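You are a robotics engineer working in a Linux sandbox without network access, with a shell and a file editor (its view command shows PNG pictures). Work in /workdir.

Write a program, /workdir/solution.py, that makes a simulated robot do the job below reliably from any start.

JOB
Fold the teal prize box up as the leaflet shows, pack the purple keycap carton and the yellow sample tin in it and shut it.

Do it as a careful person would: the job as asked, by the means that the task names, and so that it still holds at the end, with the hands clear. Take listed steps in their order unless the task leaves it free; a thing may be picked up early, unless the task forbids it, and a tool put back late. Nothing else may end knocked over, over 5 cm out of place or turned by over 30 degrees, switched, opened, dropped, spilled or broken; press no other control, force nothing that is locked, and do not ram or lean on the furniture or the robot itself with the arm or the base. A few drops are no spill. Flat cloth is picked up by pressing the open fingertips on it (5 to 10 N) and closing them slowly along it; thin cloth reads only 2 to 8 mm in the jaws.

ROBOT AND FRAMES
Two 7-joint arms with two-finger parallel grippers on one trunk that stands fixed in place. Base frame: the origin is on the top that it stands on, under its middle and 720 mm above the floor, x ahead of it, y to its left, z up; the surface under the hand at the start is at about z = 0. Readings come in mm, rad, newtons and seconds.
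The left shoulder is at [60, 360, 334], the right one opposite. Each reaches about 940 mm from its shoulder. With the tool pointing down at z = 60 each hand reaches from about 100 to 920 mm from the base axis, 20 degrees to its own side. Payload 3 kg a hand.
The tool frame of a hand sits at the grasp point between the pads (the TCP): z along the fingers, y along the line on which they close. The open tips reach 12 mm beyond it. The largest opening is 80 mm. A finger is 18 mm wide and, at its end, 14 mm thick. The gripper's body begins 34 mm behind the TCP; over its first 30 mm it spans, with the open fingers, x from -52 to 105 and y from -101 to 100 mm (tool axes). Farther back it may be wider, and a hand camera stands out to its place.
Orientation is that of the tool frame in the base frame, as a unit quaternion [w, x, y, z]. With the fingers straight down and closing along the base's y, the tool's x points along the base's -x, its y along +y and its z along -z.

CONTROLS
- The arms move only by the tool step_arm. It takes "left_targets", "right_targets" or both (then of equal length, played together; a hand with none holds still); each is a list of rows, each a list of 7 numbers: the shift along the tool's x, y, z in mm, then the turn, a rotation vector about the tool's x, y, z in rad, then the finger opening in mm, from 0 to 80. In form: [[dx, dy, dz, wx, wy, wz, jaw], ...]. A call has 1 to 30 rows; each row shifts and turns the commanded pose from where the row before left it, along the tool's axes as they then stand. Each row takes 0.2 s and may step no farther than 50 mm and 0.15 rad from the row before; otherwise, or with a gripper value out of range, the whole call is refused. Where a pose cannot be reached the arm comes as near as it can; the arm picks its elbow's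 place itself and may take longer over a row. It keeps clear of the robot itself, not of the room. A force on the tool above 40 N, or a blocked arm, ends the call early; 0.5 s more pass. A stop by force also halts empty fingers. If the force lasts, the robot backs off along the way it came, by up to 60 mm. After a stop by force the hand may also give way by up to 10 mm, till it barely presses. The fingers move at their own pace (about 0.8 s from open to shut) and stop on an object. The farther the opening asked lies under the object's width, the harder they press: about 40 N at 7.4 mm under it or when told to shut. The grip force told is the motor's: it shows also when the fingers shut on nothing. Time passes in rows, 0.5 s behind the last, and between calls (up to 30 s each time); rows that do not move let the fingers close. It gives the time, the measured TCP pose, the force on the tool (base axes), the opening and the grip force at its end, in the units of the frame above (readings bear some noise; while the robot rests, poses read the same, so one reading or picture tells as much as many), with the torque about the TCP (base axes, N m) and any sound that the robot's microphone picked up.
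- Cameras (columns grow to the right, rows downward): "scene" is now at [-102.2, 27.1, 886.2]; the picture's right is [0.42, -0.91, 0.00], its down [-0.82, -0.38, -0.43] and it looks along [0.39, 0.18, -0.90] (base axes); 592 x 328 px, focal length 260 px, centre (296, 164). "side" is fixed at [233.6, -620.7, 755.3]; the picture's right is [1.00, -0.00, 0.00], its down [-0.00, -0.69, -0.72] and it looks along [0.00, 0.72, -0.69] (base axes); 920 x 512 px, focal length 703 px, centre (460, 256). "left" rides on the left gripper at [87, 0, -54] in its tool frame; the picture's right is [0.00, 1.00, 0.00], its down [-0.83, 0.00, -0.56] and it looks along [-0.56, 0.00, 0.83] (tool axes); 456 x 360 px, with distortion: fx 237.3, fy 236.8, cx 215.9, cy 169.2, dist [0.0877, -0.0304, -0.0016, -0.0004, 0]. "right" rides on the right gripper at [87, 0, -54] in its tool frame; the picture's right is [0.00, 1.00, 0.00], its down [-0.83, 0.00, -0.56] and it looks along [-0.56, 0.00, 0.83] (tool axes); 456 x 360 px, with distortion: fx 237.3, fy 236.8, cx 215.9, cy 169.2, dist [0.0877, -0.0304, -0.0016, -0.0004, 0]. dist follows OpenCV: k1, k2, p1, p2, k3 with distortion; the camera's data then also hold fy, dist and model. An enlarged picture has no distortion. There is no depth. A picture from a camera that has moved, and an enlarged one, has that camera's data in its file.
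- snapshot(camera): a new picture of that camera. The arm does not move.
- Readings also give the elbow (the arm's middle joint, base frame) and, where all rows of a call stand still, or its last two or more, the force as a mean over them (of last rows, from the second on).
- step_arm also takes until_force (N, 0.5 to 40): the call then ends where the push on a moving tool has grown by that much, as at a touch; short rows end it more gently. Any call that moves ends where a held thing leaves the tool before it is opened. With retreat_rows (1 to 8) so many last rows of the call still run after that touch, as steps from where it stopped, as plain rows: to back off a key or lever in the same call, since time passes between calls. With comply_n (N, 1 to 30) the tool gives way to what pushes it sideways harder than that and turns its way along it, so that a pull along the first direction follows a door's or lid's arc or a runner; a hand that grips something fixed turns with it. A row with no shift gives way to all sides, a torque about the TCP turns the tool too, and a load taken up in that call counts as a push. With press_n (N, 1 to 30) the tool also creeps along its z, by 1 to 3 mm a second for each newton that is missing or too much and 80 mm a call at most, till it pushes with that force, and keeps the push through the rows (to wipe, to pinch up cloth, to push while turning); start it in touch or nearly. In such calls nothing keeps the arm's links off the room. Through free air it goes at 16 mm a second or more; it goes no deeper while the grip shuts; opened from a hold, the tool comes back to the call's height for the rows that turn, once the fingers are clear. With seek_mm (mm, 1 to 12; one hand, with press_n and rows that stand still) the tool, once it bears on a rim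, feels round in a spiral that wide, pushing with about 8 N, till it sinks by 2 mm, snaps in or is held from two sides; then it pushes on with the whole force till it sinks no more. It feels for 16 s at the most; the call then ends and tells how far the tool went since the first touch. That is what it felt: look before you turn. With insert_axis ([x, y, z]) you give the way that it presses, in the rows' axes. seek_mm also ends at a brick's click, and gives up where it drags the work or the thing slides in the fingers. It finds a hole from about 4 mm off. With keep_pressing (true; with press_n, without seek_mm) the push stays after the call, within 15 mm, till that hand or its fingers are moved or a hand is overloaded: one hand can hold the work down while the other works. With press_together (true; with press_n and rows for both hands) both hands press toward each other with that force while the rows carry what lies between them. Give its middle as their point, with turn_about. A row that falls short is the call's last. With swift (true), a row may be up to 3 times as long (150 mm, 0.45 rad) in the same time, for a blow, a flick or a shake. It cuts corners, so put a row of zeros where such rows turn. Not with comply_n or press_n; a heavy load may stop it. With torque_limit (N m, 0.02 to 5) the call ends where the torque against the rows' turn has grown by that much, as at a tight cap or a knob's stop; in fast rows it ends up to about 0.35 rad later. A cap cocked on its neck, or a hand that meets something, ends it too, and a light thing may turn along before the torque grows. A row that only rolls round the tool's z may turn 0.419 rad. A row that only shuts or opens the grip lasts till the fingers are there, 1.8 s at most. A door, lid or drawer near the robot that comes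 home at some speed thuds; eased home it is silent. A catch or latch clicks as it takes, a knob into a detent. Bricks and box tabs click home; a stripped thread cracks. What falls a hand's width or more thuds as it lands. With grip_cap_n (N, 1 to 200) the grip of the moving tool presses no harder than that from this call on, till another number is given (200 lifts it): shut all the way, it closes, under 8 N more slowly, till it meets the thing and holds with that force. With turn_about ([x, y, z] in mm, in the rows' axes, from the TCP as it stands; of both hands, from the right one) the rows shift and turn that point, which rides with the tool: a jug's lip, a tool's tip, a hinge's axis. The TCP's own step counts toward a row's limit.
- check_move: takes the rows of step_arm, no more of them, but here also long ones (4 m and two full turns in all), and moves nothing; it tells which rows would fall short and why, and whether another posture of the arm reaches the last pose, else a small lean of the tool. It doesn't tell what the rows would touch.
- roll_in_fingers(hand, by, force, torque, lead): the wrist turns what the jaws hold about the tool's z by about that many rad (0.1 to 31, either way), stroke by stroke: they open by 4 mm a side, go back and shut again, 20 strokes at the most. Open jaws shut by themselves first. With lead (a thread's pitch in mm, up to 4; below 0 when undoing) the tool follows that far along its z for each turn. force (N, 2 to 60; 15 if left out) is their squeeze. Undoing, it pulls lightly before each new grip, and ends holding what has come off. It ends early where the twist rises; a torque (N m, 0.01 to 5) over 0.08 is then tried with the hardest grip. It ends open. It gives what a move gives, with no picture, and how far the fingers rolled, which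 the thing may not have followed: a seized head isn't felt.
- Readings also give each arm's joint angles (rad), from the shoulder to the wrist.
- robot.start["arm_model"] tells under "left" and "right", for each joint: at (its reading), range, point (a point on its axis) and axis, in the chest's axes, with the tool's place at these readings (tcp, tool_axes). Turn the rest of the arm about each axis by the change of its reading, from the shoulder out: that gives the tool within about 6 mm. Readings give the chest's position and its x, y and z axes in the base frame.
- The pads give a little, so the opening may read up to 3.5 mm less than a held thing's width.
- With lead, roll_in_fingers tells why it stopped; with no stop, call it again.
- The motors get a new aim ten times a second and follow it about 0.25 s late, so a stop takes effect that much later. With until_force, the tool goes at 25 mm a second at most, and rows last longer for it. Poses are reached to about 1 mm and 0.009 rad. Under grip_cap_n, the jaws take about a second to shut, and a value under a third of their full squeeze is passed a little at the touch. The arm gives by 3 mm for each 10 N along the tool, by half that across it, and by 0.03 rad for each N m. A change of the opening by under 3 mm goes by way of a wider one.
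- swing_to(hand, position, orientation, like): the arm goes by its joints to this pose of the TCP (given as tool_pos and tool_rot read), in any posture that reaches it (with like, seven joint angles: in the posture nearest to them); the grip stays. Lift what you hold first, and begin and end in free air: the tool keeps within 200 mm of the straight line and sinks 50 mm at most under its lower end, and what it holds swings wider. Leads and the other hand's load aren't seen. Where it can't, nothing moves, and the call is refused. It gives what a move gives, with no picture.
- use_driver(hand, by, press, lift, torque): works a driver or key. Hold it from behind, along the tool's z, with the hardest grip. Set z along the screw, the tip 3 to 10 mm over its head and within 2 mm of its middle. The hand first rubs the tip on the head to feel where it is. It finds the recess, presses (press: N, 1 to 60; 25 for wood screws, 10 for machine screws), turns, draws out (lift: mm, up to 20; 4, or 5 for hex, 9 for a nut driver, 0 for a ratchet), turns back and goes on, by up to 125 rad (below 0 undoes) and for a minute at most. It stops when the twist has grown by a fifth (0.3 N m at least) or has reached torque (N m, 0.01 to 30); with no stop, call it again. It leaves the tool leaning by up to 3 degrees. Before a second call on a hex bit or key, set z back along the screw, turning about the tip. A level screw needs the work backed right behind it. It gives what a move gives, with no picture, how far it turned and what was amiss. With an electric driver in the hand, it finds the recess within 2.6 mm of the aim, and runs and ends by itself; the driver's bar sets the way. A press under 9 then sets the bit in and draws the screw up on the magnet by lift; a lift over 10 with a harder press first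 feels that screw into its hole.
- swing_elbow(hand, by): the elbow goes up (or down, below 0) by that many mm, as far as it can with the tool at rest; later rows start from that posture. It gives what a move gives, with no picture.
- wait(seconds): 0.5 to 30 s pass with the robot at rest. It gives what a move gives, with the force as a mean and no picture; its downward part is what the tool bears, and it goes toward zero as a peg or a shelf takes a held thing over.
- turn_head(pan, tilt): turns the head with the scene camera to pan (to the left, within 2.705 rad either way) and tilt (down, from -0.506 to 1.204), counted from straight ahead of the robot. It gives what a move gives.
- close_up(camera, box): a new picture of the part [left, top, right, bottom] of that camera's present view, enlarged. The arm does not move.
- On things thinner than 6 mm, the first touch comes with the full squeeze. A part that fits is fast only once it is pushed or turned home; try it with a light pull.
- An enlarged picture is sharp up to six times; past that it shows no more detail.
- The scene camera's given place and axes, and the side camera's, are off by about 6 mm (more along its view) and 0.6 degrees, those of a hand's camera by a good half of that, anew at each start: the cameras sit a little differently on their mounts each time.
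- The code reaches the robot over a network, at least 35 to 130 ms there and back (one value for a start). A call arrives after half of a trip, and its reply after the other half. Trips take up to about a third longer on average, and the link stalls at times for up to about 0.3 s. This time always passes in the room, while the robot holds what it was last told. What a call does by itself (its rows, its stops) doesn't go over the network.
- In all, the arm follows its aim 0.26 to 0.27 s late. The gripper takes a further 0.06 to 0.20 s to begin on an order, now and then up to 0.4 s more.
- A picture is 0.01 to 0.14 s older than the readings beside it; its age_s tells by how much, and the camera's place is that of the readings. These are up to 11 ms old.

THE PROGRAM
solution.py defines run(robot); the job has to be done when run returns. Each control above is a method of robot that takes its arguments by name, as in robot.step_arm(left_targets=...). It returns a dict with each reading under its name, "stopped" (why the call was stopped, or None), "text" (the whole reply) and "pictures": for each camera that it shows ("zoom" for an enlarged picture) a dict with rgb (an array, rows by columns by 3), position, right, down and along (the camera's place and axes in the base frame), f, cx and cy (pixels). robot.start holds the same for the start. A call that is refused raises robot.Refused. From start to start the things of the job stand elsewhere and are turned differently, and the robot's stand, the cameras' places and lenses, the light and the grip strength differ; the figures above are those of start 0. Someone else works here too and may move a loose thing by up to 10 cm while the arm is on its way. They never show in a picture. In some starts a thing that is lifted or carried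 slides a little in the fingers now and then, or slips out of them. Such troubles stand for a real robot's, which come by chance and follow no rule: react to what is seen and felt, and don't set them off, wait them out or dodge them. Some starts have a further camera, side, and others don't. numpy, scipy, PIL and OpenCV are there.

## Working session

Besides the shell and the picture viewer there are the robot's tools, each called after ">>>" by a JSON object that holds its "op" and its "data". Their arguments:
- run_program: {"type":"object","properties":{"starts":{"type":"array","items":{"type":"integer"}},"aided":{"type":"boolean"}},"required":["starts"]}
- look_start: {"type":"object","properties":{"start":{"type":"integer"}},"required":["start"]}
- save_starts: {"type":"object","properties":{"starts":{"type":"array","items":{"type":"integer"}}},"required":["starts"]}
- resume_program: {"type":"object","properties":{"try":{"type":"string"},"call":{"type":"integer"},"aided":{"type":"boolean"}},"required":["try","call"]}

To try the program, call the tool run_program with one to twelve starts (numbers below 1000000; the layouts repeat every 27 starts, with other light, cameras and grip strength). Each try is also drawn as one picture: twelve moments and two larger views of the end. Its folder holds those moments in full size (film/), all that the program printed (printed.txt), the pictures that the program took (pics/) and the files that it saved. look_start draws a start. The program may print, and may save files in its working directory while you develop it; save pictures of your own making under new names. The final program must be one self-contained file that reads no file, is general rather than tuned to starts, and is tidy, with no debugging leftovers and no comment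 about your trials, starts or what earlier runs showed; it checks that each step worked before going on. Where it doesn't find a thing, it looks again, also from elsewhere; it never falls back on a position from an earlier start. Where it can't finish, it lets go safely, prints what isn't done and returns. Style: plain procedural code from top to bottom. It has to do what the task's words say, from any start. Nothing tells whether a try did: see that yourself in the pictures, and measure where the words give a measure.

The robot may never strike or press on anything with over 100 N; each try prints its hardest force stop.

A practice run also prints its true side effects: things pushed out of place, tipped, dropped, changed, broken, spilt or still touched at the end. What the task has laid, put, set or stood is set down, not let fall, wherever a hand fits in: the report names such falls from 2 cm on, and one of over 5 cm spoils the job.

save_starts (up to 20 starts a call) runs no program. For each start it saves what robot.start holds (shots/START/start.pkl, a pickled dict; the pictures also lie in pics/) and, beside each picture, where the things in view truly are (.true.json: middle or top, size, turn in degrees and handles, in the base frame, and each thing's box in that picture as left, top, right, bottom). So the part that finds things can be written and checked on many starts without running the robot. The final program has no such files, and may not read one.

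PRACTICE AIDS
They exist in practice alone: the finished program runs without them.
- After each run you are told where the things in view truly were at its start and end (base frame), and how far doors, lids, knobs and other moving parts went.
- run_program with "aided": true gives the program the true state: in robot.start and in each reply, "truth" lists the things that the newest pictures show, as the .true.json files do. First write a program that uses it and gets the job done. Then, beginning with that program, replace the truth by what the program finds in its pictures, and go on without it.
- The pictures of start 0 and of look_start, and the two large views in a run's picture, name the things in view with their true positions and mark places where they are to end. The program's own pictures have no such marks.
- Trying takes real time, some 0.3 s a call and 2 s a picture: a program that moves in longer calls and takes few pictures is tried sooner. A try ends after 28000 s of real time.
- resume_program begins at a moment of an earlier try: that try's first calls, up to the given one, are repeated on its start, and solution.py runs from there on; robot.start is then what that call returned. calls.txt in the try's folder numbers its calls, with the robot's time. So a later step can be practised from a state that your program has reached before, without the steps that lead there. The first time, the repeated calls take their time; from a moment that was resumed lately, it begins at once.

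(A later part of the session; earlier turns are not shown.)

```bash
cd /workdir; cat src/c_move.py src/d_plan.py src/d3_room.py
```

```text
# ---------------------------------------------------------------- moving

JOLT = 'limit at 40 N'


def note(reply):
    state['reply'] = reply
    state['clicks'] += reply['text'].count('click')
    if state['held'] and not holds_prize(state['held']['hand']):
        state['held'] = None
    return reply


def reading(hand, name):
    return np.array(state['reply'][hand + '_' + name], float)


def tool_pose(hand):
    return reading(hand, 'tool_pos'), Rotation.from_quat(np.roll(reading(hand, 'tool_rot'), -1)).as_matrix()


def aim(hand):
    return state['aim'][hand]


def holds_prize(hand):
    return 36 < reading(hand, 'opening') < 58


def free_hands():
    return [hand for hand in HANDS if not state['held'] or state['held']['hand'] != hand]


def stepped(poses, step, turn):
    """Fill in a list of tool poses so that no step is longer than given."""
    path = [poses[0]]
    for (p0, R0), (p1, R1) in zip(poses, poses[1:]):
        twist = Rotation.from_matrix(R0.T @ R1).as_rotvec()
        count = int(max(np.linalg.norm(p1 - p0) / step, np.linalg.norm(twist) / turn) + 0.999) or 1
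        path += [(p0 + (p1 - p0) * k, R0 @ Rotation.from_rotvec(twist * k).as_matrix())
                 for k in np.arange(1, count + 1) / count]
    return path


def move(hand, way, jaw=None, step=40., turn=0.13, **manner):
    """Move through positions or poses (position, axes). Returns True if a touch ended the move.

    It goes on after one jolt and where the arm falls short by a hair. It fails on other stops.
    """
    poses = [aim(hand)]
    for goal in way:
        poses.append(goal if isinstance(goal, tuple) else (goal, poses[-1][1]))
    path, jolted = stepped(poses, step, turn), False
    if jaw is not None:
        state['jaw'][hand] = float(jaw)
    state['pressing'].pop(hand, None)
    while len(path) > 1:
        part = path[:31]
        rows = [[*(R0.T @ (p1 - p0)).tolist(), *Rotation.from_matrix(R0.T @ R1).as_rotvec().tolist(), state['jaw'][hand]]
                for (p0, R0), (p1, R1) in zip(part, part[1:])]
        reply = note(state['robot'].step_arm(**{hand + '_targets': rows}, **manner))
        why = str(reply['stopped'] or ''.join(re.findall('out of reach.*', reply['text'])))
        row = int((re.findall(r'row (\d+)', why) or [len(rows)])[0])
        short = np.array(re.findall(r'short by ([\d.]+) mm and ([\d.]+) rad', why), float)
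        seen = state['aim'][hand] = tool_pose(hand)
        rest = stepped([seen] + (path[row + 1:] or path[-1:]), step, turn)
        if why:  #D
            trace_move(hand, seen[0], reply)  #D
        if not why:
            p, R = part[-1]
            state['aim'][hand] = np.append(p[:2], seen[0][2]) if 'press_n' in manner else p, R
            path = path[30:]
            trace_move(hand, aim(hand)[0], reply)  #D
        elif 'until_force' in manner and 'line' in why:
            (p0, R), (p1, _) = part[row - 1:row + 1]
            line = (p1 - p0) / max(np.linalg.norm(p1 - p0), 1e-6)
            state['aim'][hand] = p0 + line * ((seen[0] - p0) @ line), R
            return True
        elif 'until_force' in manner and 'passed its limit' in why and hand in why:
            return True
        elif 'left the tool' in why and (state['jaw'][hand] or np.linalg.norm(path[-1][0] - seen[0]) < 15):
            path = rest
        elif len(short) and (short < [3.5, 0.06]).all():
            path = rest if path[row + 1:] else []
        elif JOLT in why and not jolted:
            press_again()
            path, jolted = rest, True
        else:
            raise Trouble('the %s hand was stopped, fell short or lost its hold' % hand)
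    return False


def keep_pressing(hand, force):
    """Press straight down with a hand, and leave it so while the other one works."""
    stay(hand, 6, press_n=force, insert_axis=(-aim(hand)[1][2]).tolist(), keep_pressing=True)
    state['pressing'][hand] = force


def press_again():
    """A stop by force leaves both hands where they are and ends the pressing."""
    state['aim'] = {hand: tool_pose(hand) for hand in HANDS}
    for hand, force in list(state['pressing'].items()):
        keep_pressing(hand, force)


def pause(seconds):
    if note(state['robot'].wait(seconds=seconds))['stopped']:
        press_again()


def stay(hand, rows, **manner):
    move(hand, [aim(hand)[0]] * rows, **manner)


def settle(hand):
    """In free air the hand is where it was told to be; take that up again if the count has drifted."""
    p, R = tool_pose(hand)
    if np.linalg.norm(p - aim(hand)[0]) > 1.6:
        state['aim'][hand] = p, aim(hand)[1]


def lower(hand, p, R, jaw=None):
    """Come down onto a pose from above, slowing down toward the end."""
    move(hand, [(p + 32 * UP, R), p + 20 * UP], jaw)
    settle(hand)
    move(hand, [p + 10 * UP, p + 3 * UP, p])


def rise(hand, height=None):
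    """Lift the hand straight up. The first step is long enough to take any pressure off at once."""
    p = aim(hand)[0]
    top = np.append(p[:2], max(HOVER if height is None else height, p[2] + 30))
    move(hand, [p + 25 * UP, top])
    settle(hand)
    if aim(hand)[0][2] < top[2] - 4:
        move(hand, [top])


def swing(hand, q):
    """Go to a posture by the joints. Returns False if the robot refuses."""
    robot = state['robot']
    p, R = chain(hand, q)[:2]
    try:
        reply = note(robot.swing_to(hand=hand, position=p.tolist(), like=q.tolist(),
                                    orientation=np.roll(Rotation.from_matrix(R).as_quat(), 1).tolist()))
    except robot.Refused as why:  #D
        log('  REFUSED swing', hand, q.round(2).tolist(), joints(OTHER[hand]).tolist(), why)  #D
        state['refused'][hand].append(q)  #D
        return False  #D
    except robot.Refused:
        state['refused'][hand].append(q)
        return False
    state['aim'][hand] = p, R
    state['passed'][hand].append(q)
    trace_swing(hand, q, reply)  #D
    if reply['stopped'] or np.linalg.norm(tool_pose(hand)[0] - p) > 6:
        state['aim'][hand] = tool_pose(hand)
        raise Trouble('the %s arm did not get to its place' % hand)
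    return True


# ---------------------------------------------------------------- planning

CELL = 10.
CORNER = np.array([-400., -900., 0.])
SHAPE = (135, 181, 75)
CELLS = CORNER + CELL * np.stack(np.meshgrid(*map(np.arange, SHAPE[:2]), 0, indexing='ij'), -1)[:, :, 0]
GRID = [np.arange(40., 561, 20), np.arange(-440., 501, 20), np.radians(np.arange(-180., 180, 10))]
POSES = np.stack(np.meshgrid(*GRID, indexing='ij'), -1)
HOVER = 105.
TWISTS = np.array([0., 0.35, -0.35, 0.7, -0.7, 0.87, -0.87, 1.05, -1.05])
ROOMY = 22.
HALF_WAY = -50.
THIN = np.array([8.])
HOME = np.array([-1.15, -0.3, 0., 2.2, 0., 1.25, -0.5])


def lookup(field, points):
    index = (points - CORNER)[..., :field.ndim] / CELL
    return ndimage.map_coordinates(field, np.moveaxis(index, -1, 0), order=1, mode='nearest')


def least_over_grid(field, points):
    """For each pose of the grid, the least value of a map under these points of the box."""
    fine = ndimage.zoom(field, [(2 * n - 1) / n for n in field.shape], order=1)
    rows, columns = (np.round((GRID[i] - CORNER[i]) * 2 / CELL).astype(int) for i in (0, 1))
    least = np.empty(POSES.shape[:3])
    for i, yaw in enumerate(GRID[2]):
        shift = np.round(placed([0, 0, yaw], points) * 2 / CELL).astype(int)
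        least[..., i] = fine[np.clip(rows[:, None, None] + shift[:, 0], 0, fine.shape[0] - 1),
                             np.clip(columns[:, None] + shift[:, 1], 0, fine.shape[1] - 1)].min(-1)
    return least


def map_room(heights, table):
    """Turn a map of the things' heights and of the table top into distances, with the robot's stand added."""
    z = CELL * np.arange(SHAPE[2])
    x, y = CELLS[..., 0, None], CELLS[..., 1, None]
    pole = np.hypot(x + 0.2 * np.maximum(z - 130, 0), y) < np.where(z <= 130, 44, 28)
    feet = np.hypot(x - np.clip(x, -20, 60), np.abs(y) - 360)
    shoulders = np.sqrt((x - SHOULDER[0]) ** 2 + (np.abs(y) + SHOULDER[1]) ** 2 + (z - SHOULDER[2]) ** 2) < 100
    solid = ((z < heights[..., None]) & (heights[..., None] > 0)) | pole | shoulders | (feet < np.where(z < 180, 105, 78)) & (z < 280)
    state['space'] = (CELL * ndimage.distance_transform_edt(~solid) - CELL / 2).astype('f4')
    state['stand'] = signed_distance(((np.hypot(x, y) < 50) | (feet < 103))[..., 0])
    state['ground'] = signed_distance(heights > 0)
    state['table'] = -signed_distance(table)


def signed_distance(inside):
    return CELL * np.where(inside, 0.5 - ndimage.distance_transform_edt(inside), ndimage.distance_transform_edt(~inside) - 0.5)


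def ball_gap(a, b, ra=WIDE, rb=WIDE):
    """Smallest gap between two sets of balls."""
    square = (a * a).sum(-1)[..., :, None] + (b * b).sum(-1)[..., None, :] - 2 * a @ b.swapaxes(-1, -2)
    return (np.sqrt(np.maximum(square, 0)) - ra[:, None] - rb).min((-1, -2))


def freedom(hand, q, by_joints=False):
    """The room that an arm has toward its joints' ends, singular postures, the things around and itself, and its balls."""
    balls, jacobian = chain(hand, q)[2:]
    room = slack(q)
    if not by_joints:
        strain = np.trace(np.linalg.inv(jacobian @ jacobian.swapaxes(-1, -2) + 1e-6 * np.eye(6)), axis1=-1, axis2=-2)
        room = np.minimum(room, 350 * (strain ** -0.5 - 0.025))
    around = (lookup(state['space'], balls[..., FIRST_FREE:, :]) - RADII[FIRST_FREE:]).min(-1)
    above = (balls[..., FIRST_FREE:FIRST_WRIST + 6, 2] - RADII[FIRST_FREE:FIRST_WRIST + 6]).min(-1) - 55
    own = ball_gap(balls[..., :FIRST_FREE, :], balls[..., FIRST_WRIST:, :], RADII[:FIRST_FREE], RADII[FIRST_WRIST:]) - 28
    return np.min([room, around, above, own], 0), balls


def body_gap(p, R, points, jaw=None):
    """Gap between the gripper's body and points or the table, in the same axes. With jaw, the fingers count for points that stand up."""
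    local = (points - p) @ R
    outside = np.maximum(BODY[:, 0] - local[:, None], local[:, None] - BODY[:, 1]).max(-1).min()
    if jaw is not None:
        beside = np.abs(local[points[:, 2] > 12] - [0, 0, -11]) - [PAD[0] + 3, jaw / 2 + PAD[1] + 3, 23]
        outside = min(outside, beside.max(-1).min(initial=99))
    return min(outside, p[2] + np.minimum(BODY[:, 0] * R[2], BODY[:, 1] * R[2]).sum(-1).min())


def ways(hand, options, poses, keep):
    """For each box pose, the best few postures in which an arm can go through the key poses of one of the options."""
    if not options:
        return {}
    p = placed(poses, np.array([[key[0] for key in option['keys']] for option in options]))
    R = pose_axes(poses)[:, None, None] @ np.array([[key[1] for key in option['keys']] for option in options])
    hand_balls = p[..., None, :] + (BALLS[6][:, :3] - LINKS[6]) @ R.swapaxes(-1, -2)
    near = (lookup(state['space'], hand_balls) - BALLS[6][:, 3]).min((-1, -2))
    on_table = lookup(state['table'], placed(poses, np.array([option['spot'] for option in options])))
    which, choice = np.nonzero((near > 0) & (on_table > 25))
    q = posture(hand, p[which, choice][:, None], R[which, choice][:, None], TWISTS[:, None])
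    fair = (slack(q).min(-1) > 8) & (np.abs(np.diff(q[..., [4, 5, 6]], axis=-2)).max((-1, -2), initial=0) < 1.2)
    pair, twist = np.nonzero(fair & (np.cumsum(fair, 1) <= (9 if len(poses) == 1 else 3)))
    q, which, choice = q[pair, twist], which[pair], choice[pair]
    p, R, room = p[which, choice], R[which, choice], np.full(len(q), 99.)
    for k in range(1, q.shape[1] if len(poses) == 1 and len(q) else 0):
        q[:, k], turn = q[:, k - 1], Rotation.from_matrix(R[:, k] @ R[:, k - 1].swapaxes(1, 2)).as_rotvec()
        for part in (0.25, 0.5, 0.75, 1):
            goal = p[:, k - 1] + part * (p[:, k] - p[:, k - 1])
            q[:, k] = follow(hand, q[:, k], goal, Rotation.from_rotvec(part * turn).as_matrix() @ R[:, k - 1])
            room = np.minimum(room, freedom(hand, q[:, k])[0])
    at_keys, balls = freedom(hand, q)
    room = np.minimum(room, at_keys.min(-1))
    for refused in state['refused'][hand]:
        room[np.abs(q[:, 0] - refused).max(-1) < 0.15] = 0
    liking = np.array([option.get('cost', 0.) for option in options])[choice] + 3 * np.abs(TWISTS[twist])
    liking += 25 * (np.clip(q[:, 0, 0] - 1.55, 0, None) + np.clip(-0.6 - q[:, 0, 1], 0, None))
    order = np.lexsort((liking - np.minimum(room, ROOMY), which))
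    best = {}
    for i in order[room[order] > 0]:
        if len(best.setdefault(which[i], [])) < keep:
            best[which[i]].append(i)
    return {n: {'room': room[i], 'cost': liking[i], 'q': q[i], 'balls': balls[i], 'choice': choice[i]} for n, i in best.items()}


def assignments(step, poses):
    """For each box pose, the best way to share a step between the arms: a score and each role's hand, option and posture.

    A single pose is searched more thoroughly. Where only the working hand has a way, the score is HALF_WAY.
    """
    results = [(-99., None)] * len(poses)
    holders = step.get('holder', []) + step.get('spare holder', []) * (len(poses) == 1)
    for worker in step.get('hands', HANDS):
        working = ways(worker, step['worker'], poses, 40 if len(poses) == 1 else 8)
        open_poses = sorted(working)
        if not open_poses:
            continue
        if 'holder' not in step:
            for n, work in working.items():
                room = np.minimum(work['room'], ball_gap(work['balls'], chain(OTHER[worker], HOME)[2]).min(-1))
                score = np.where(room > 7, np.minimum(room, ROOMY) - 0.5 * work['cost'], -99)
                w = score.argmax()
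                if score[w] > results[n][0]:
                    results[n] = score[w], {'worker': dict(step['worker'][work['choice'][w]], hand=worker, q=work['q'][w])}
            continue
        holding = ways(OTHER[worker], holders, poses[open_poses], 400 if len(poses) == 1 else 16)
        for i, held in holding.items():
            n = open_poses[i]
            work = working[n]
            a = held['balls']
            gaps = np.transpose([np.minimum(ball_gap(a[:, -1:], b).min(-1), ball_gap(a[:, 0], b[0])) for b in work['balls']])
            room = np.minimum(np.minimum(held['room'][:, None], work['room']), gaps)
            score = np.where(room > 7, np.minimum(room, ROOMY) - 0.5 * (held['cost'][:, None] + work['cost']),
                             HALF_WAY + np.clip(room, -99, 0) / 5)
            h, w = np.unravel_index(score.argmax(), score.shape)
            if score[h, w] > results[n][0]:
                results[n] = score[h, w], None if room[h, w] <= 7 else {
                    'holder': dict(holders[held['choice'][h]], hand=OTHER[worker], q=held['q'][h]),
                    'worker': dict(step['worker'][work['choice'][w]], hand=worker, q=work['q'][w])}
    return results


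def joints(hand):
    return reading(hand, 'joint angles')


def find_route(hand, start, goal, other):
    """Postures that take an arm and its load from start to goal, clear of the things, the box and the other arm; or None.
< truncated lines 322-344 >
...np.abs(q[..., None, :] - ends).max(-1)).min(-1), 25) - attempt / 3
        count = np.cumprod(room_of(q) > wanted, 1).sum(1)
        return q[np.arange(len(q)), np.maximum(count - 2, 0) + (count == q.shape[1])], count == q.shape[1]

    def apart(a, b):
        return np.linalg.norm((a - b) * [1.5, 1.5, 1, 1, 0.5, 0.5, 0.3], axis=-1)

    trees, targets = ([[start]], [[goal]]), ends.mean(0)[None]
    for attempt in range(36):
        met = np.ones(len(targets), bool)
        for tree in trees:
            tips = np.array([route[-1] for route in tree])
            nearest = apart(targets[:, None], tips).argmin(1)
            reached, arrived = advance(tips[nearest], targets)
            tree += [tree[i] + [q] for i, q in zip(nearest, reached)]
            met &= arrived
        routes = [np.array(trees[0][i] + trees[1][i][-2::-1]) for i in np.nonzero(met)[0] - len(targets)]
        if routes:
            route = min(routes, key=lambda route: apart(route[1:], route[:-1]).sum())
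            kept = [0]
            while kept[-1] < len(route) - 1:
                ahead = route[kept[-1] + 1:]
                kept.append(kept[-1] + 1 + np.nonzero(advance(np.tile(route[kept[-1]], (len(ahead), 1)), ahead)[1])[0].max(initial=0))
            return route[kept]
        p, R = chain(hand, ends)[:2]
        lifted = follow(hand, np.tile(ends, (6, 1, 1)), p + random.uniform([-30, -30, 0], [30, 30, 150], (6, 2, 3)), R)
        mixed = random.dirichlet([1, 1, 0.2 + attempt / 10], 24) @ np.vstack([lifted[0], HOME])
        grown = np.array([tree[i][-1] for tree in trees for i in random.integers(len(tree), size=8)])
        targets = np.vstack([*lifted, *state['passed'][hand][-6:], mixed + random.normal(0, 0.1 * min(attempt, 6), (24, 7)),
                             grown + random.normal(0, 0.15, (16, 7))])
        targets = np.clip(targets, LOW + 0.1, HIGH - 0.1)
    trace_route(case)  #D
    return None


def travel(goals):
    """Take the arms by their joints to these postures, one after the other; if need be, one first makes way for the other."""
    for attempt in range(4):
        now = {hand: joints(hand) for hand in HANDS}
        moves = [(hand, q) for hand, q in goals.items() if np.abs(q - now[hand]).max() > 0.02][::(-1) ** attempt]
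        orders = [moves, moves[::-1]][:len(moves) or 1] + [
            [(hand, HOME), (OTHER[hand], goals.get(OTHER[hand], now[OTHER[hand]])), (hand, goals.get(hand, now[hand]))]
            for hand in HANDS]
        for order in orders:
            postures, routes = dict(now), []
            for hand, q in order:
                route = find_route(hand, postures[hand], q, postures[OTHER[hand]])
                if route is None:
                    break
                postures[hand] = q
                routes.append((hand, route))
            else:
                break
        else:
            break
        if all(swing(hand, q) for hand, route in routes for q0, q1 in zip(route, route[1:]) if np.abs(q1 - q0).max() > 0.02
               for q in np.linspace(q0, q1, int(np.abs(q1 - q0).max() / 1.4) + 2)[1:]):
            return
    raise Trouble('the arms have no free way')


def park():
    """Take both arms out of the way, at a second go if something stops them."""
    goals = {hand: HOME for hand in sorted(HANDS, key=lambda hand: np.abs(joints(hand) - HOME)[:2].sum())}
    try:
        travel(goals)
    except Trouble:
        back_off()
        travel(goals)


# ---------------------------------------------------------------- seeing the room

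PRIZES = {'purple keycap carton': {'colour': 'purple', 'size': np.array([50., 95.]), 'across': -32.},
          'yellow sample tin': {'colour': 'yellow', 'size': np.array([48., 78.]), 'across': 34.5}}
DRAWINGS = [(u, w) for w in (236, 151) for u in (-150, -50, 50, 150)] + [(-155, 62), (-27, 60), (127, 56)]
MARGINS = [(u, w) for w in (236, 151) for u in (-205, -100, 0, 100, 205)] + [
    (u, w) for w in (275, 195, 107) for u in (-150, -50, 50, 150)] + [(-95, 60), (45, 60), (80, 60), (185, 56)]


def local_cells(pose):
    """Each cell of the map in the axes of a thing."""
    return np.moveaxis((CELLS - pose * [1, 1, 0]) @ pose_axes(pose), -1, 0)[:2]


def cells_under_box():
    mask = np.zeros(SHAPE[:2], 'u1')
    for name, (R, t) in panel_frames(state['bends']).items():
        corners = placed(state['pose'], PANELS[name]['outline'] @ R.T + t)
        cv2.fillPoly(mask, [np.round((corners - CORNER)[:, 1::-1] / CELL).astype('i4')], 1)
    return mask > 0


def find_leaflet(views):
    """Heights of the leaflet on its stand, which is told by the pattern of its drawings."""
    drawings, margins = (np.array([(u, 0.485 * w - 99, 0.875 * w) for u, w in spots]) for spots in (DRAWINGS, MARGINS))
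    pose = best_match(views, 'pale', drawings, margins, poses_around(np.array([250., 0, 0]), 550, 25, 175, 10))[0]
    drawings, margins = ((points[:, None] + [(0, 0, 0), (16, 0, 0), (-16, 0, 0), (0, 5, 9), (0, -5, -9)]).reshape(-1, 3)
                         for points in (drawings, margins))
    near = [poses_around(pose + placed(pose * UP, shift * U), 25, 5, 10, 2.5) for shift in (-100, -50, 0, 50, 100)]
    pose, score = best_match(views, 'pale', drawings, margins, np.vstack(near))
    state['leaflet'] = pose, score  #D
    u, v = local_cells(pose)
    return np.clip(1.9 * (v + 106), 0, 272) * (np.abs(u) < 218) * (v < 104) * (score > 0.3)


def find_prize(views, name, within):
    """The pose of a prize in a part of the map, or None."""
    colour, half = PRIZES[name]['colour'], PRIZES[name]['size'] / 2
    rim = np.array([(a, b) for a in np.linspace(-1, 1, 5) for b in np.linspace(-1, 1, 9) if max(abs(a), abs(b)) == 1])

    def rings(*gaps):
        return np.array([[*point, 15.5] for gap in gaps for point in rim * (half + gap)])

    spots = CELLS[within & ndimage.binary_dilation((votes(views, colour, CELLS + 15 * UP) > 0).any(0))]
    if len(spots) == 0:
        return None
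    poses = (spots[:, None] + np.outer(np.radians(np.arange(0, 180, 15)), UP)).reshape(-1, 3)
    pose = best_match(views, colour, rings(-7), rings(12, 30), poses, 0.55)[0]
    for reach in (9, 3):
        pose, score = best_match(views, colour, rings(-1, -3, -6), rings(1.5, 4, 7, 10), poses_around(pose, reach, reach / 4, reach, reach / 4), 0.3)
    state['score'] = score  #D
    return pose if score > 0.15 else None


def find_table(views, covered):
    """The table top: the convex shape round the box and the plain grey that goes on from it."""
    plain = ndimage.binary_opening((votes(views, 'plain', CELLS) > 0).any(0), iterations=3)
    parts = ndimage.label(plain | ndimage.binary_dilation(covered, iterations=3))[0]
    top = np.isin(parts, parts[covered]) & plain | ndimage.binary_erosion(covered, iterations=6)
    hull = cv2.convexHull(np.argwhere(top)[:, ::-1].astype('i4'))
    return cv2.fillConvexPoly(np.zeros(SHAPE[:2], 'u1'), hull, 1) > 0


def find_other_things(views, within):
    """Heights of whatever else lies on the table: all the space that no view can see through, if it shows some colour."""
    for view in views:
        box = ndimage.binary_dilation(silhouette(view, state['pose'], state['bends']) & (view['pale'] > 0), iterations=2)
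        view['bare'] = ndimage.binary_opening(view['plain'] > 0, iterations=2) | box
    heights = np.zeros(SHAPE[:2])
    for z in range(0, 100, 10):
        seen = votes(views, 'bare', CELLS + (z + 3) * UP)
        heights[within & (seen.max(0) < 1) & (seen.min(0) < 0) & (heights >= z)] = z + 10
    parts = ndimage.label(ndimage.binary_opening(heights > 0, iterations=2))[0]
    coloured = (parts > 0) & np.isin(parts, parts[(votes(views, 'vivid', CELLS + 10 * UP) > 0).any(0)])
    things = ndimage.binary_fill_holes(ndimage.binary_closing(coloured, iterations=2))
    return ndimage.grey_dilation(np.maximum(ndimage.grey_closing(heights, 7), 10) * things, 3)


def cells_within(pose, size):
    u, v = local_cells(pose)
    return (np.abs(u) < size[0] / 2) & (np.abs(v) < size[1] / 2)


def update_map(with_prizes=True):
    heights = state['heights'].copy()
    if with_prizes:
        heights[cells_within(state['board'], (166, 166))] = 8
        for name, pose in state['prizes'].items():
            heights[cells_within(pose, PRIZES[name]['size'] + 8)] = 25
    map_room(heights, state['table top'])


# ---------------------------------------------------------------- looking

TOUR = np.array([[0.1, -0.8, 0., 2.45, 0., 1.5, -1.47], [0.45, -0.2, 0., 2., 0., 1.35, -2.75], [-0.8, -0.23, 0., 2., 0., 1.35, -3.3]])


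def picture(camera):
    return view_of(camera, state['robot'].snapshot(camera=camera))


def close_up(points):
    """An enlarged picture of these points from the head."""
    pixels = project(state['overview'], points)[0]
    size = np.array(state['overview']['clear'].shape[::-1])
    low = np.clip(pixels.min(0) - 14, 0, size - 60)
    return view_of('scene', state['robot'].close_up(camera='scene', box=[*low.tolist(), *np.clip(pixels.max(0) + 14, low + 60, size).tolist()]))


def tour(variant):
    """Pictures of the table from the head and from high postures of the free hands. Each variant looks from elsewhere."""
    views = []
    park()
    for pan in (0.5 * variant, -0.5 * variant, 0.) if variant else (0.,):
        note(state['robot'].turn_head(pan=pan, tilt=1.2))
        views.append(picture('scene'))
    state['overview'] = views[-1]
    for hand in free_hands():
        for q in TOUR + variant * np.array([-0.12, 0, 0, 0, 0, 0, 0.9]):
            travel({hand: q})
            views.append(picture(hand))
        park()
    return views


def survey():
    """Find the box, the prizes, the table and what else is on it, and learn how the cameras sit on their mounts."""
    map_room(270. * (CELLS[..., 0] > 380), np.ones(SHAPE[:2], bool))
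    for hand in HANDS:
        rise(hand, 400)
    views = []
    for variant in range(3):
        views += tour(variant)
        if make_out_room(views):
            return update_map()
    raise Trouble('the box or a prize is not to be found')


def make_out_room(views):
    balance_whites(views)
    state['heights'] = find_leaflet(views)
    for view in views:
        hide_tall_things(view)
    fit = max((fit_box(views, search_box(views, {}, poses), {}, 30, True) for poses in np.split(POSES[::2, ::2], 4, 2)),
              key=lambda fit: fit['share'])
    if fit['share'] < 0.75:
        return False
    state['pose'], state['mounts'] = fit['pose'], fit['mounts']
    views = [mounted(view, fit['mounts']) for view in views]
    state['prizes'] = {name: find_prize(views, name, np.ones(SHAPE[:2], bool)) for name in PRIZES}
    if any(pose is None for pose in state['prizes'].values()):
        return False
    carton, tin = state['prizes'].values()
    state['board'] = np.append((carton + tin)[:2] / 2, np.arctan2(*(tin - carton)[1::-1]))
    state['board'] += placed(state['board'] * UP, -12 * V)
    state['table top'] = find_table(views, cells_under_box())
    others = find_other_things(views, state['table top'] & ~cells_within(state['board'], (190, 190)))
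    state['heights'] = np.maximum(state['heights'], others)
    return True


def take_pose(pose, trust):
    """Take a newly seen pose of the box. If it is near the known one, both count."""
    change = np.append((pose - state['pose'])[:2], wrapped(pose[2] - state['pose'][2]))
    state['pose'] = state['pose'] + change * (trust if pose_distance(pose, state['pose']) < 9 else 1)


def fit_outcome(views, pose, bends, outcomes):
    """Fit the box to the views with the best of these changes to its folding angles. The raised lid may have sunk a little."""
    for doubt in (20, 8, 8):
        outcome = best_outcome(views, pose, bends, outcomes)
        fit = fit_box(views, pose, bends | outcome, doubt)
        pose = fit['pose']
        if bends.get('back wall') and 'back wall' not in outcome:
            bends = bends | {'back wall': (bends['back wall'] + fit['bends']['back wall']) / 2}
    trace_look('park', fit, views, outcome)  #D
    return dict(fit, bends=bends | outcome)


def fit_any_change(views, outcomes, reach, swing):
    """Fit the box with one of these outcomes. If the outline does not fit well, it has moved, or another crease was bent."""
    fit = fit_outcome(views, state['pose'], state['bends'], outcomes)
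    if fit['share'] < 0.8:
        pose = search_box(views, state['bends'] | outcomes[0], poses_around(state['pose'], reach, 20, swing, 10))
        fit = max(fit, fit_outcome(views, pose, state['bends'], outcomes), key=lambda fit: fit['share'])
    if not 0.3 < fit['share'] < 0.8:
        return fit
    loose = [name for name in PANELS if name != 'floor' and not (name in LOCKED and fit['bends'].get('wall top') == 90)]
    changes = [{name: angle} for name in loose for angle in np.arange(-49. if 'ear' in name else 0., 100, 7)]
    other = fit_outcome(views, fit['pose'], fit['bends'], [{}, *changes])
    return max(fit, dict(other, share=other['share'] - 0.12), key=lambda fit: fit['share'])


def see_box(outcomes=({},), views=(), in_doubt=False):
    """Get the arms out of the way and find the box again, and which of these sets of folding angles it has come to.

    The worse the outline fits, the farther the box seems to have moved, and the less of a fold is seen, the more views are taken.
    """
    park()
    views = [close_up(placed(state['pose'], np.vstack([rim_points(state['bends'] | outcome) for outcome in ({}, outcomes[0])]))), *views]
    for attempt, enough in enumerate((0.75, 0.75, 0.65, 0.55)):
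        if attempt:
            views = views + (tour(attempt - 2) if attempt > 1 else [picture('scene')])
        fit = fit_any_change(views, outcomes, 140 if attempt else 60, 20 + 50 * attempt)
        fits = fit['share'] > enough - 0.12 * (pose_distance(fit['pose'], state['pose']) < 8) and fit['length'] > 300
        if fits and (attempt > 1 or not in_doubt and is_shown(views, fit)):
            take_pose(fit['pose'], 0.65)
            state['bends'] = fit['bends']
            return views
        if attempt == 0 and fit['share'] < 0.5:
            views = views[:1]
    raise Trouble('the box is not to be found')


def check_box(hands):
    """Look at the box once more from the hands above it."""
    views = [picture(hand) for hand in hands]
    fit = fit_box(views, state['pose'], state['bends'], 10)
    trace_look('hover', fit, views)  #D
    if fit['length'] > 100 and fit['share'] < 0.45 or pose_distance(fit['pose'], state['pose']) > 20:
        raise Trouble('the box is not where it was')
    take_pose(fit['pose'], 0.5 if fit['length'] > 600 else 0.25)


def see_prize(name, views):
    """Find a prize again, in these views or else from farther round."""
    for attempt in range(4):
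        pose = find_prize(views, name, state['table top'])
        if pose is not None:
            return pose
        views = views + (tour(attempt - 1) if attempt else [picture('scene')])
    raise Trouble('the %s is not to be found' % name)
```

```bash
cd /workdir; cat src/a_kin.py src/b_box.py src/dbg.py; cat s.sh d.sh lid.sh
```

```text
import re
from collections import Counter
from contextlib import suppress

import cv2
import numpy as np
from scipy import ndimage, sparse
from scipy.sparse import csgraph
from scipy.spatial.transform import Rotation

# Lengths are in mm. Folding angles and leans are in degrees, all other angles in radians.

UP = np.array([0., 0., 1.])
HANDS = ('left', 'right')
OTHER = {'left': 'right', 'right': 'left'}
state = {}


class Trouble(Exception):
    """A step did not work."""


def turned(axis, degrees):
    return Rotation.from_rotvec(np.radians(degrees) * np.asarray(axis, float)).as_matrix()


def wrapped(angle):
    return (angle + np.pi) % (2 * np.pi) - np.pi


# ---------------------------------------------------------------- the arms

MIRROR = {'right': np.array([1., 1., 1.]), 'left': np.array([1., -1., 1.])}
SHOULDER = np.array([60., -360., 334.])
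LOW = np.array([-2.862, -1.728, -2.862, 0.105, -2.862, -0.576, -3.648])
HIGH = np.array([2.862, 1.728, 2.862, 3.037, 2.862, 3.124, 2.077])
LINKS = np.array([[0, 0, 0], [0, 0, 0], [82.5, 0, 316], [-82.5, 0, 384], [0, 0, 0], [-88, 0, 107], [0, 0, 100.]])
BALLS = [np.array(link, float) for link in (
    [(0, -70, 0, 62), (0, -15, 0, 62)],
    [(0, 70, 0, 62), (0, 0, 105, 60), (0, 0, 170, 60)],
    [(0, 0, 230, 60), (40, 25, 280, 56), (82, 55, 316, 56)],
    [(0, -55, 0, 56), (-45, -20, 50, 58), (-82, 0, 105, 58)],
    [(0, 0, -220, 57), (0, 35, -165, 48), (0, 70, -110, 40), (0, 82, -58, 40), (0, 80, 0, 50), (0, 30, 0, 50)],
    [(0, -8, 0, 48), (-45, 0, 0, 48), (-86, 0, -36, 47), (-88, 0, 20, 47)],
    [(0, 0, -38, 48), (0, 0, 5, 46), (0, -72, 38, 35), (0, -28, 38, 35), (0, 28, 38, 35), (0, 72, 38, 35),
     (86, 0, 40, 25), (55, 0, 12, 24), (-35, 0, 38, 23), (0, -20, 82, 20), (0, 20, 82, 20), (0, 0, 100, 14)])]
RADII = np.concatenate([link[:, 3] for link in BALLS])
FIRST_FREE, FIRST_WRIST, FIRST_HAND = 5, 15, 21
WIDE = RADII + 7 * (np.arange(len(RADII)) <= FIRST_HAND)
TIP = 12.2
PAD = np.array([8.6, 14.5])
BODY = np.array([[[-24, -101, -100], [24, 101, -34]], [[-52, -20, -80], [-24, 20, -44]],
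                 [[75, -24, -90], [105, 24, -45]], [[24, -20, -110], [75, 20, -70]]], float)


def spin(R, angle, about_z):
    c, s = np.cos(angle)[..., None], np.sin(angle)[..., None]
    x, y, z = R[..., 0], R[..., 1], R[..., 2]
    axes = [c * x + s * y, c * y - s * x, z] if about_z else [c * x - s * z, y, c * z + s * x]
    return np.stack(np.broadcast_arrays(*axes), -1)


def chain(hand, q):
    """Tool position, tool axes, covering balls and Jacobian at joint angles q."""
    m = MIRROR[hand]
    R = np.broadcast_to(np.eye(3), q.shape[:-1] + (3, 3))
    p = np.broadcast_to(SHOULDER, q.shape[:-1] + (3,))
    pivots, axes, balls = [], [], []
    for i in range(7):
        pivots.append(p)
        axes.append(R[..., 1 if i % 2 else 2])
        R = spin(R, q[..., i], i % 2 == 0)
        balls.append(p[..., None, :] + BALLS[i][:, :3] @ R.swapaxes(-1, -2))
        p = p + R @ LINKS[i]
    axes = np.stack(axes, -2) * m
    lever = (p[..., None, :] - np.stack(pivots, -2)) * m / 1000
    jacobian = np.concatenate([np.cross(axes, lever), axes], -1).swapaxes(-1, -2) * m[1]
    return p * m, R * m * m[:, None], np.concatenate(balls, -2) * m, jacobian


def posture(hand, p, R, twist):
    """Joint angles for a tool pose; twist swings the forearm out of the plane through the shoulder."""
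    m = MIRROR[hand]
    R = R * m * m[:, None]
    d = p * m - 207 * R[..., 2] - SHOULDER
    q7 = np.arctan2((d * R[..., 1]).sum(-1), -(d * R[..., 0]).sum(-1)) + twist
    q7 = wrapped(q7 + np.pi / 4) - np.pi / 4
    R6 = spin(R, -q7, True)
    w = np.einsum('...i,...ij->...j', d + 88 * R6[..., 0], R6)
    bend = ((w * w).sum(-1) - 326.59 ** 2 - 392.76 ** 2) / (2 * 326.59 * 392.76)
    q4 = 0.467 + np.arccos(np.clip(bend, -1, 1))
    wx = 82.5 * np.cos(q4) - 316 * np.sin(q4) - 82.5
    wz = 82.5 * np.sin(q4) + 316 * np.cos(q4) + 384
    q5 = np.arcsin(np.clip(-w[..., 1] / wx, -1, 1))
    q6 = (np.arctan2(np.cos(q5) * wx, wz) - np.arctan2(w[..., 0], w[..., 2]) + 2) % (2 * np.pi) - 2
    R3 = spin(spin(spin(R6, -q6, False), -q5, True), -q4, False)
    both = [np.stack([np.arctan2(s * R3[..., 1, 2], s * R3[..., 0, 2]), s * np.arccos(np.clip(R3[..., 2, 2], -1, 1)),
                      np.arctan2(s * R3[..., 2, 1], -s * R3[..., 2, 0]), q4, q5, q6, q7], -1) for s in (1, -1)]
    wound = [np.abs(q[..., [0, 2]]).max(-1) for q in both]
    q = np.where((wound[0] <= wound[1])[..., None], *both)
    return np.where(((np.abs(bend) < 0.97) & (np.abs(q5) < 1.4))[..., None], q, 9.)


def slack(q):
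    """How far the joints are from their ends, as a rough distance at the tool."""
    return 250 * np.minimum(q - LOW, HIGH - q).min(-1)


def follow(hand, q, p, R):
    """Joint angles that the arm takes when it steps from q to a nearby tool pose."""
    for _ in range(3):
        p0, R0, _, jacobian = chain(hand, q)
        E = R @ R0.swapaxes(-1, -2)
        turn = np.stack([E[..., 2, 1] - E[..., 1, 2], E[..., 0, 2] - E[..., 2, 0], E[..., 1, 0] - E[..., 0, 1]], -1) / 2
        error = np.concatenate([(p - p0) / 1000, turn], -1)[..., None]
        back = jacobian.swapaxes(-1, -2)
        q = q + (back @ np.linalg.solve(jacobian @ back + 1e-4 * np.eye(6), error))[..., 0]
    return q


def tool(camera_side, lean=(0, 0, 0)):
    """Fingers down, camera toward camera_side, wrist leaning toward lean by its length in degrees."""
    x = np.asarray(camera_side, float)
    return turned(np.cross(UP, lean), 1) @ np.column_stack([x, np.cross(-UP, x), -UP])


def tip_corners(R, jaw):
    return np.array([[x * PAD[0], y * (PAD[1] + jaw / 2), TIP] for x in (-1, 1) for y in (-1, 1)]) @ R.T


def tip_at(point, R, jaw=0., toward=None):
    """Tool position that puts the fingertips' lowest part at point, with their middle or their leading edge."""
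    corners = tip_corners(R, jaw)
    offset = np.append(corners.mean(0)[:2], corners[:, 2].min())
    if toward is not None:
        offset = offset + toward * ((corners - offset) @ toward).max()
    return point - offset


# ---------------------------------------------------------------- the box
# Box axes: u across, v toward the lid, from the middle of the floor. A pose is x, y and the direction of u.

def whole(half):
    return half + [(-u, v) for u, v in half[::-1]]


def panel(parent, outward, crease, outline):
    outline = np.array([(u, v, 0.) for u, v in outline])
    outward = np.array([*outward, 0.])
    rim = [np.linspace(a, b, int(np.linalg.norm(b - a) / 14) + 2)[:-1] for a, b in zip(outline, np.roll(outline, -1, 0))]
    along = np.cross(outward, UP)
    middle = ((outline @ along).max() + (outline @ along).min()) / 2
    return {'parent': parent, 'out': outward, 'axis': along, 'hinge': outward * crease + along * middle + 1.5 * UP,
            'reach': (outline @ outward).max() - crease, 'outline': outline + 1.5 * UP,
            'rim': np.concatenate(rim) + 1.5 * UP}


PANELS = {
    'floor': panel(None, (0, 1), 0, whole([(89.5, -76.5), (89.5, 76.5)])),
    'front wall': panel('floor', (0, -1), 76.5, whole([(89, -129.5), (89, -76.5)])),
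    'wall top': panel('front wall', (0, -1), 129.5, whole([(86, -136.3), (86, -129.5)])),
    'inner wall': panel('wall top', (0, -1), 136.3, whole([(83, -185), (86, -136.3)])),
    'back wall': panel('floor', (0, 1), 76.5, whole([(89, 76.5), (89, 129.6)])),
    'lid': panel('back wall', (0, 1), 129.6, whole([(85, 129.6), (85, 272.7)])),
    'lid flap': panel('lid', (0, 1), 272.7, whole([(80, 272.7), (68, 316)]))}
for sign, word in ((1, 'right'), (-1, 'left')):
    PANELS[word + ' side'] = panel('floor', (sign, 0), 89.5, [
        (sign * u, v) for u, v in ((89.5, -73), (142.5, -73), (142.5, 73), (89.5, 73))])
    PANELS[word + ' lid wing'] = panel('lid', (sign, 0), 85, [
        (sign * u, v) for u, v in ((85, 135), (100, 143), (117, 161), (128.5, 185), (128.5, 247), (85, 264))])
    for end, place in ((-1, ' front ear'), (1, ' back ear')):
        PANELS[word + place] = panel(word + ' side', (0, end), 73, [
            (sign * u, end * v) for u, v in ((92, 73), (139.5, 73), (139.5, 112), (130, 131.5), (92, 131.5))])
LOCKED = ['front wall', 'wall top', 'inner wall', 'left side', 'right side', 'left front ear', 'right front ear']


def panel_frames(bends):
    """For each panel, the turn and shift that take it from the flat sheet to its place under these folding angles."""
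    frames = {'floor': (np.eye(3), np.zeros(3))}
    for name, part in PANELS.items():
        if part['parent']:
            R, t = frames[part['parent']]
            F = turned(part['axis'], bends.get(name, 0.))
            frames[name] = R @ F, t + R @ (part['hinge'] - F @ part['hinge'])
    return frames


def rim_points(bends, without=()):
    return np.concatenate([PANELS[name]['rim'] @ R.T + t for name, (R, t) in panel_frames(bends).items()
                           if name not in without])


def pose_axes(pose):
    pose = np.asarray(pose)
    return spin(np.broadcast_to(np.eye(3), pose.shape[:-1] + (3, 3)), pose[..., 2], True)


def placed(pose, points):
    """Points in box axes, put into the base frame for one pose or for many."""
    pose = np.asarray(pose)
    moved = np.reshape(points, (-1, 3)) @ pose_axes(pose).swapaxes(-1, -2) + (pose * [1, 1, 0])[..., None, :]
    return moved.reshape(pose.shape[:-1] + np.shape(points))


def on_box(p, R):
    """A tool pose in box axes, put into the base frame."""
    return placed(state['pose'], p), pose_axes(state['pose']) @ R


# ---- debugging layer
import time, pickle, builtins
np.set_printoptions(precision=1, suppress=True, linewidth=200)
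LOG = open('log.txt', 'w')
FULL = open('full.txt', 'w')
TRUE = {}
SPLIT = 5
SABOTAGE = ()
def log(*a): builtins.print(*a, file=LOG, flush=True)
def print(*a): log('PRINT', *a); builtins.print(*a)
def absorb(reply):
    for t in reply.get('truth') or []: TRUE[t['name'].replace('teal prize box', '').strip()] = t
_note = note
def note(reply):
    builtins.print(reply['text'], '\n', file=FULL, flush=True)
    absorb(reply)
    return _note(reply)
_view_of = view_of
def view_of(camera, reply):
    absorb(reply); state['npic'] = state.get('npic', 0) + 1
    return dict(_view_of(camera, reply), raw=(camera, {'pictures': reply['pictures']}, {k: v for k, v in state['reply'].items() if 'joint a' in k or 'opening' in k}))
def true_bends():
    return {n: t['now'] for n, t in TRUE.items() if 'now' in t}
def true_pose():
    b = TRUE['']; return np.array([b['centre'][0], b['centre'][1], np.radians(b['yaw'])])
def short(n): return ''.join(w[0] for w in n.split()).upper()
def angles():
    if '' not in TRUE: return ''
    return ' '.join(f"{short(n)}={a:.0f}" for n, a in sorted(true_bends().items()) if abs(a) > 0.4) + ' @' + str([TRUE[''].get(k) for k in ('centre', 'yaw', 'tilt')]).replace('.0', '')
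def trace_move(hand, p, reply):
    B = pose_axes(state.get('pose', np.zeros(3))).T; m = tool_pose(hand)[0]; c = state.get('pose', np.zeros(3)) * [1, 1, 0]
    extra = [l[:130] for l in reply['text'].split('\n') if l and not l.startswith(('left_', 'right_', 'chest', 'head', 't:', 'stopped', 'stops so', 'left joints', 'right joints')) and 'changed by as' not in l]
    stop = 'STOP ' + str(reply['stopped'])[11:70] if reply['stopped'] else ''
    log(f"  t{reply['t']:.0f} {hand[0]}", B @ (m - c), 'e', B @ (m - p), 'F', B @ reading(hand, 'contact_force'), 'j', reply[hand + '_opening'], stop, extra or '')
def trace_swing(hand, q, reply):
    d = np.abs(joints(hand) - q).max()
    log(f"  t{reply['t']:.0f} {hand[0]} swing dq {d:.2f} e", tool_pose(hand)[0] - aim(hand)[0], reply['stopped'] or '')
def ang(text=''): log('    >', text, angles(), state['reply'].get('sound') or '')
def pose_error(pose, true):
    return np.append(((pose - true) * [1, 1, 0] @ pose_axes(true))[:2], np.degrees(wrapped(pose[2] - true[2])))
def dump(kind, views, **more):
    state['ndump'] = state.get('ndump', 0) + 1
    pickle.dump(dict(kind=kind, raw=[v['raw'] for v in views], true=dict(TRUE), **{k: state[k] for k in ('pose', 'bends', 'mounts', 'whites')},
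                     heights=state['heights'].astype('f2'), **more), open('look%03d.pkl' % state['ndump'], 'wb'))
    return state['ndump']
def trace_look(kind, fit, views, outcome=None):
    err = pose_error(fit['pose'], true_pose()) if '' in TRUE else ''
    log('LOOK', dump(kind, views, outcome=outcome), kind, 'pic', state['npic'], 'share %.2f len %d' % (fit['share'], fit['length']), 'moved', pose_error(fit['pose'], state['pose']), 'err', err,
        {short(n): (round(float(a)), round(float(fit['bends'][n])), true_bends().get(n)) for n, a in (outcome or {}).items()} or '')
def trace_prize(name, seen, views):
    t = TRUE.get(name); err = pose_error(seen, np.array([*t['centre'][:2], np.radians(t['yaw'])])) if t and seen is not None else seen
    log('PRIZE', dump(name, views), name, 'score %.2f' % state.get('score', 0), 'err', err)
def trace_plan(name, score, plan):
    log('PLAN', name, round(score), 't', state['reply']['t'], state['pose'] * [1, 1, 57.3], {r: (plan[r]['hand'], plan[r]['spot'].round(), plan[r]['keys'][1][1][:, 0], plan[r]['keys'][1][1][:, 2]) for r in plan})
def trace_route(case):
    log('NOROUTE', case[0], [q.round(2).tolist() for q in case[1:]])
    pickle.dump((case, {k: state.get(k) for k in ('pose', 'bends', 'heights', 'table top', 'prizes', 'board')}), open('route%d.pkl' % (time.time() * 100 % 1e7), 'wb'))
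#!/bin/sh
# summary of a run folder
grep -E "^(LOOK|PRIZE|PLAN|PLACE|SLIDE|NOROUTE|PRINT|  REFUSED)|FORCE40|passed its limit|out of reach|click" runs/$1/log.txt | sed -E "s/ \{'(holder|worker)'.*//; s/array//g; s/  */ /g; s/np.float64//g" | cut -c1-${2:-200}
#!/bin/sh
# d.sh run t0 t1 : detail between sim times
awk -v a=$2 -v b=$3 '{ if (match($1,/^t[0-9]+$/)) t=substr($1,2)+0; if (t>=a && t<=b) print }' runs/$1/log.txt | grep -v "swing dq 0.0" | sed -E 's/the force on the tool passed its limit.*/FORCE40/; s/STOP row ([0-9]+) .*(changed by|line|push).*/TOUCH \1/; s/array//g; s/  */ /g; s/\((left|right) hand\): //' | cut -c1-${4:-180}
#!/bin/sh
sed -n '/^PLAN lid [0-9]/,$p' runs/$1/log.txt | grep -v swing | sed -E 's/LBE=[0-9]+ LFE=[0-9]+ //; s/RBE=[0-9]+ RFE=[0-9]+ //; s/FW=[0-9]+ IW=[0-9]+ //; s/LS=[0-9]+ //; s/RS=[0-9]+ //; s/array//g; s/  */ /g; s/ \{.(holder|worker).*//; s/\((left|right) hand\): //' | cut -c1-${2:-170}
```

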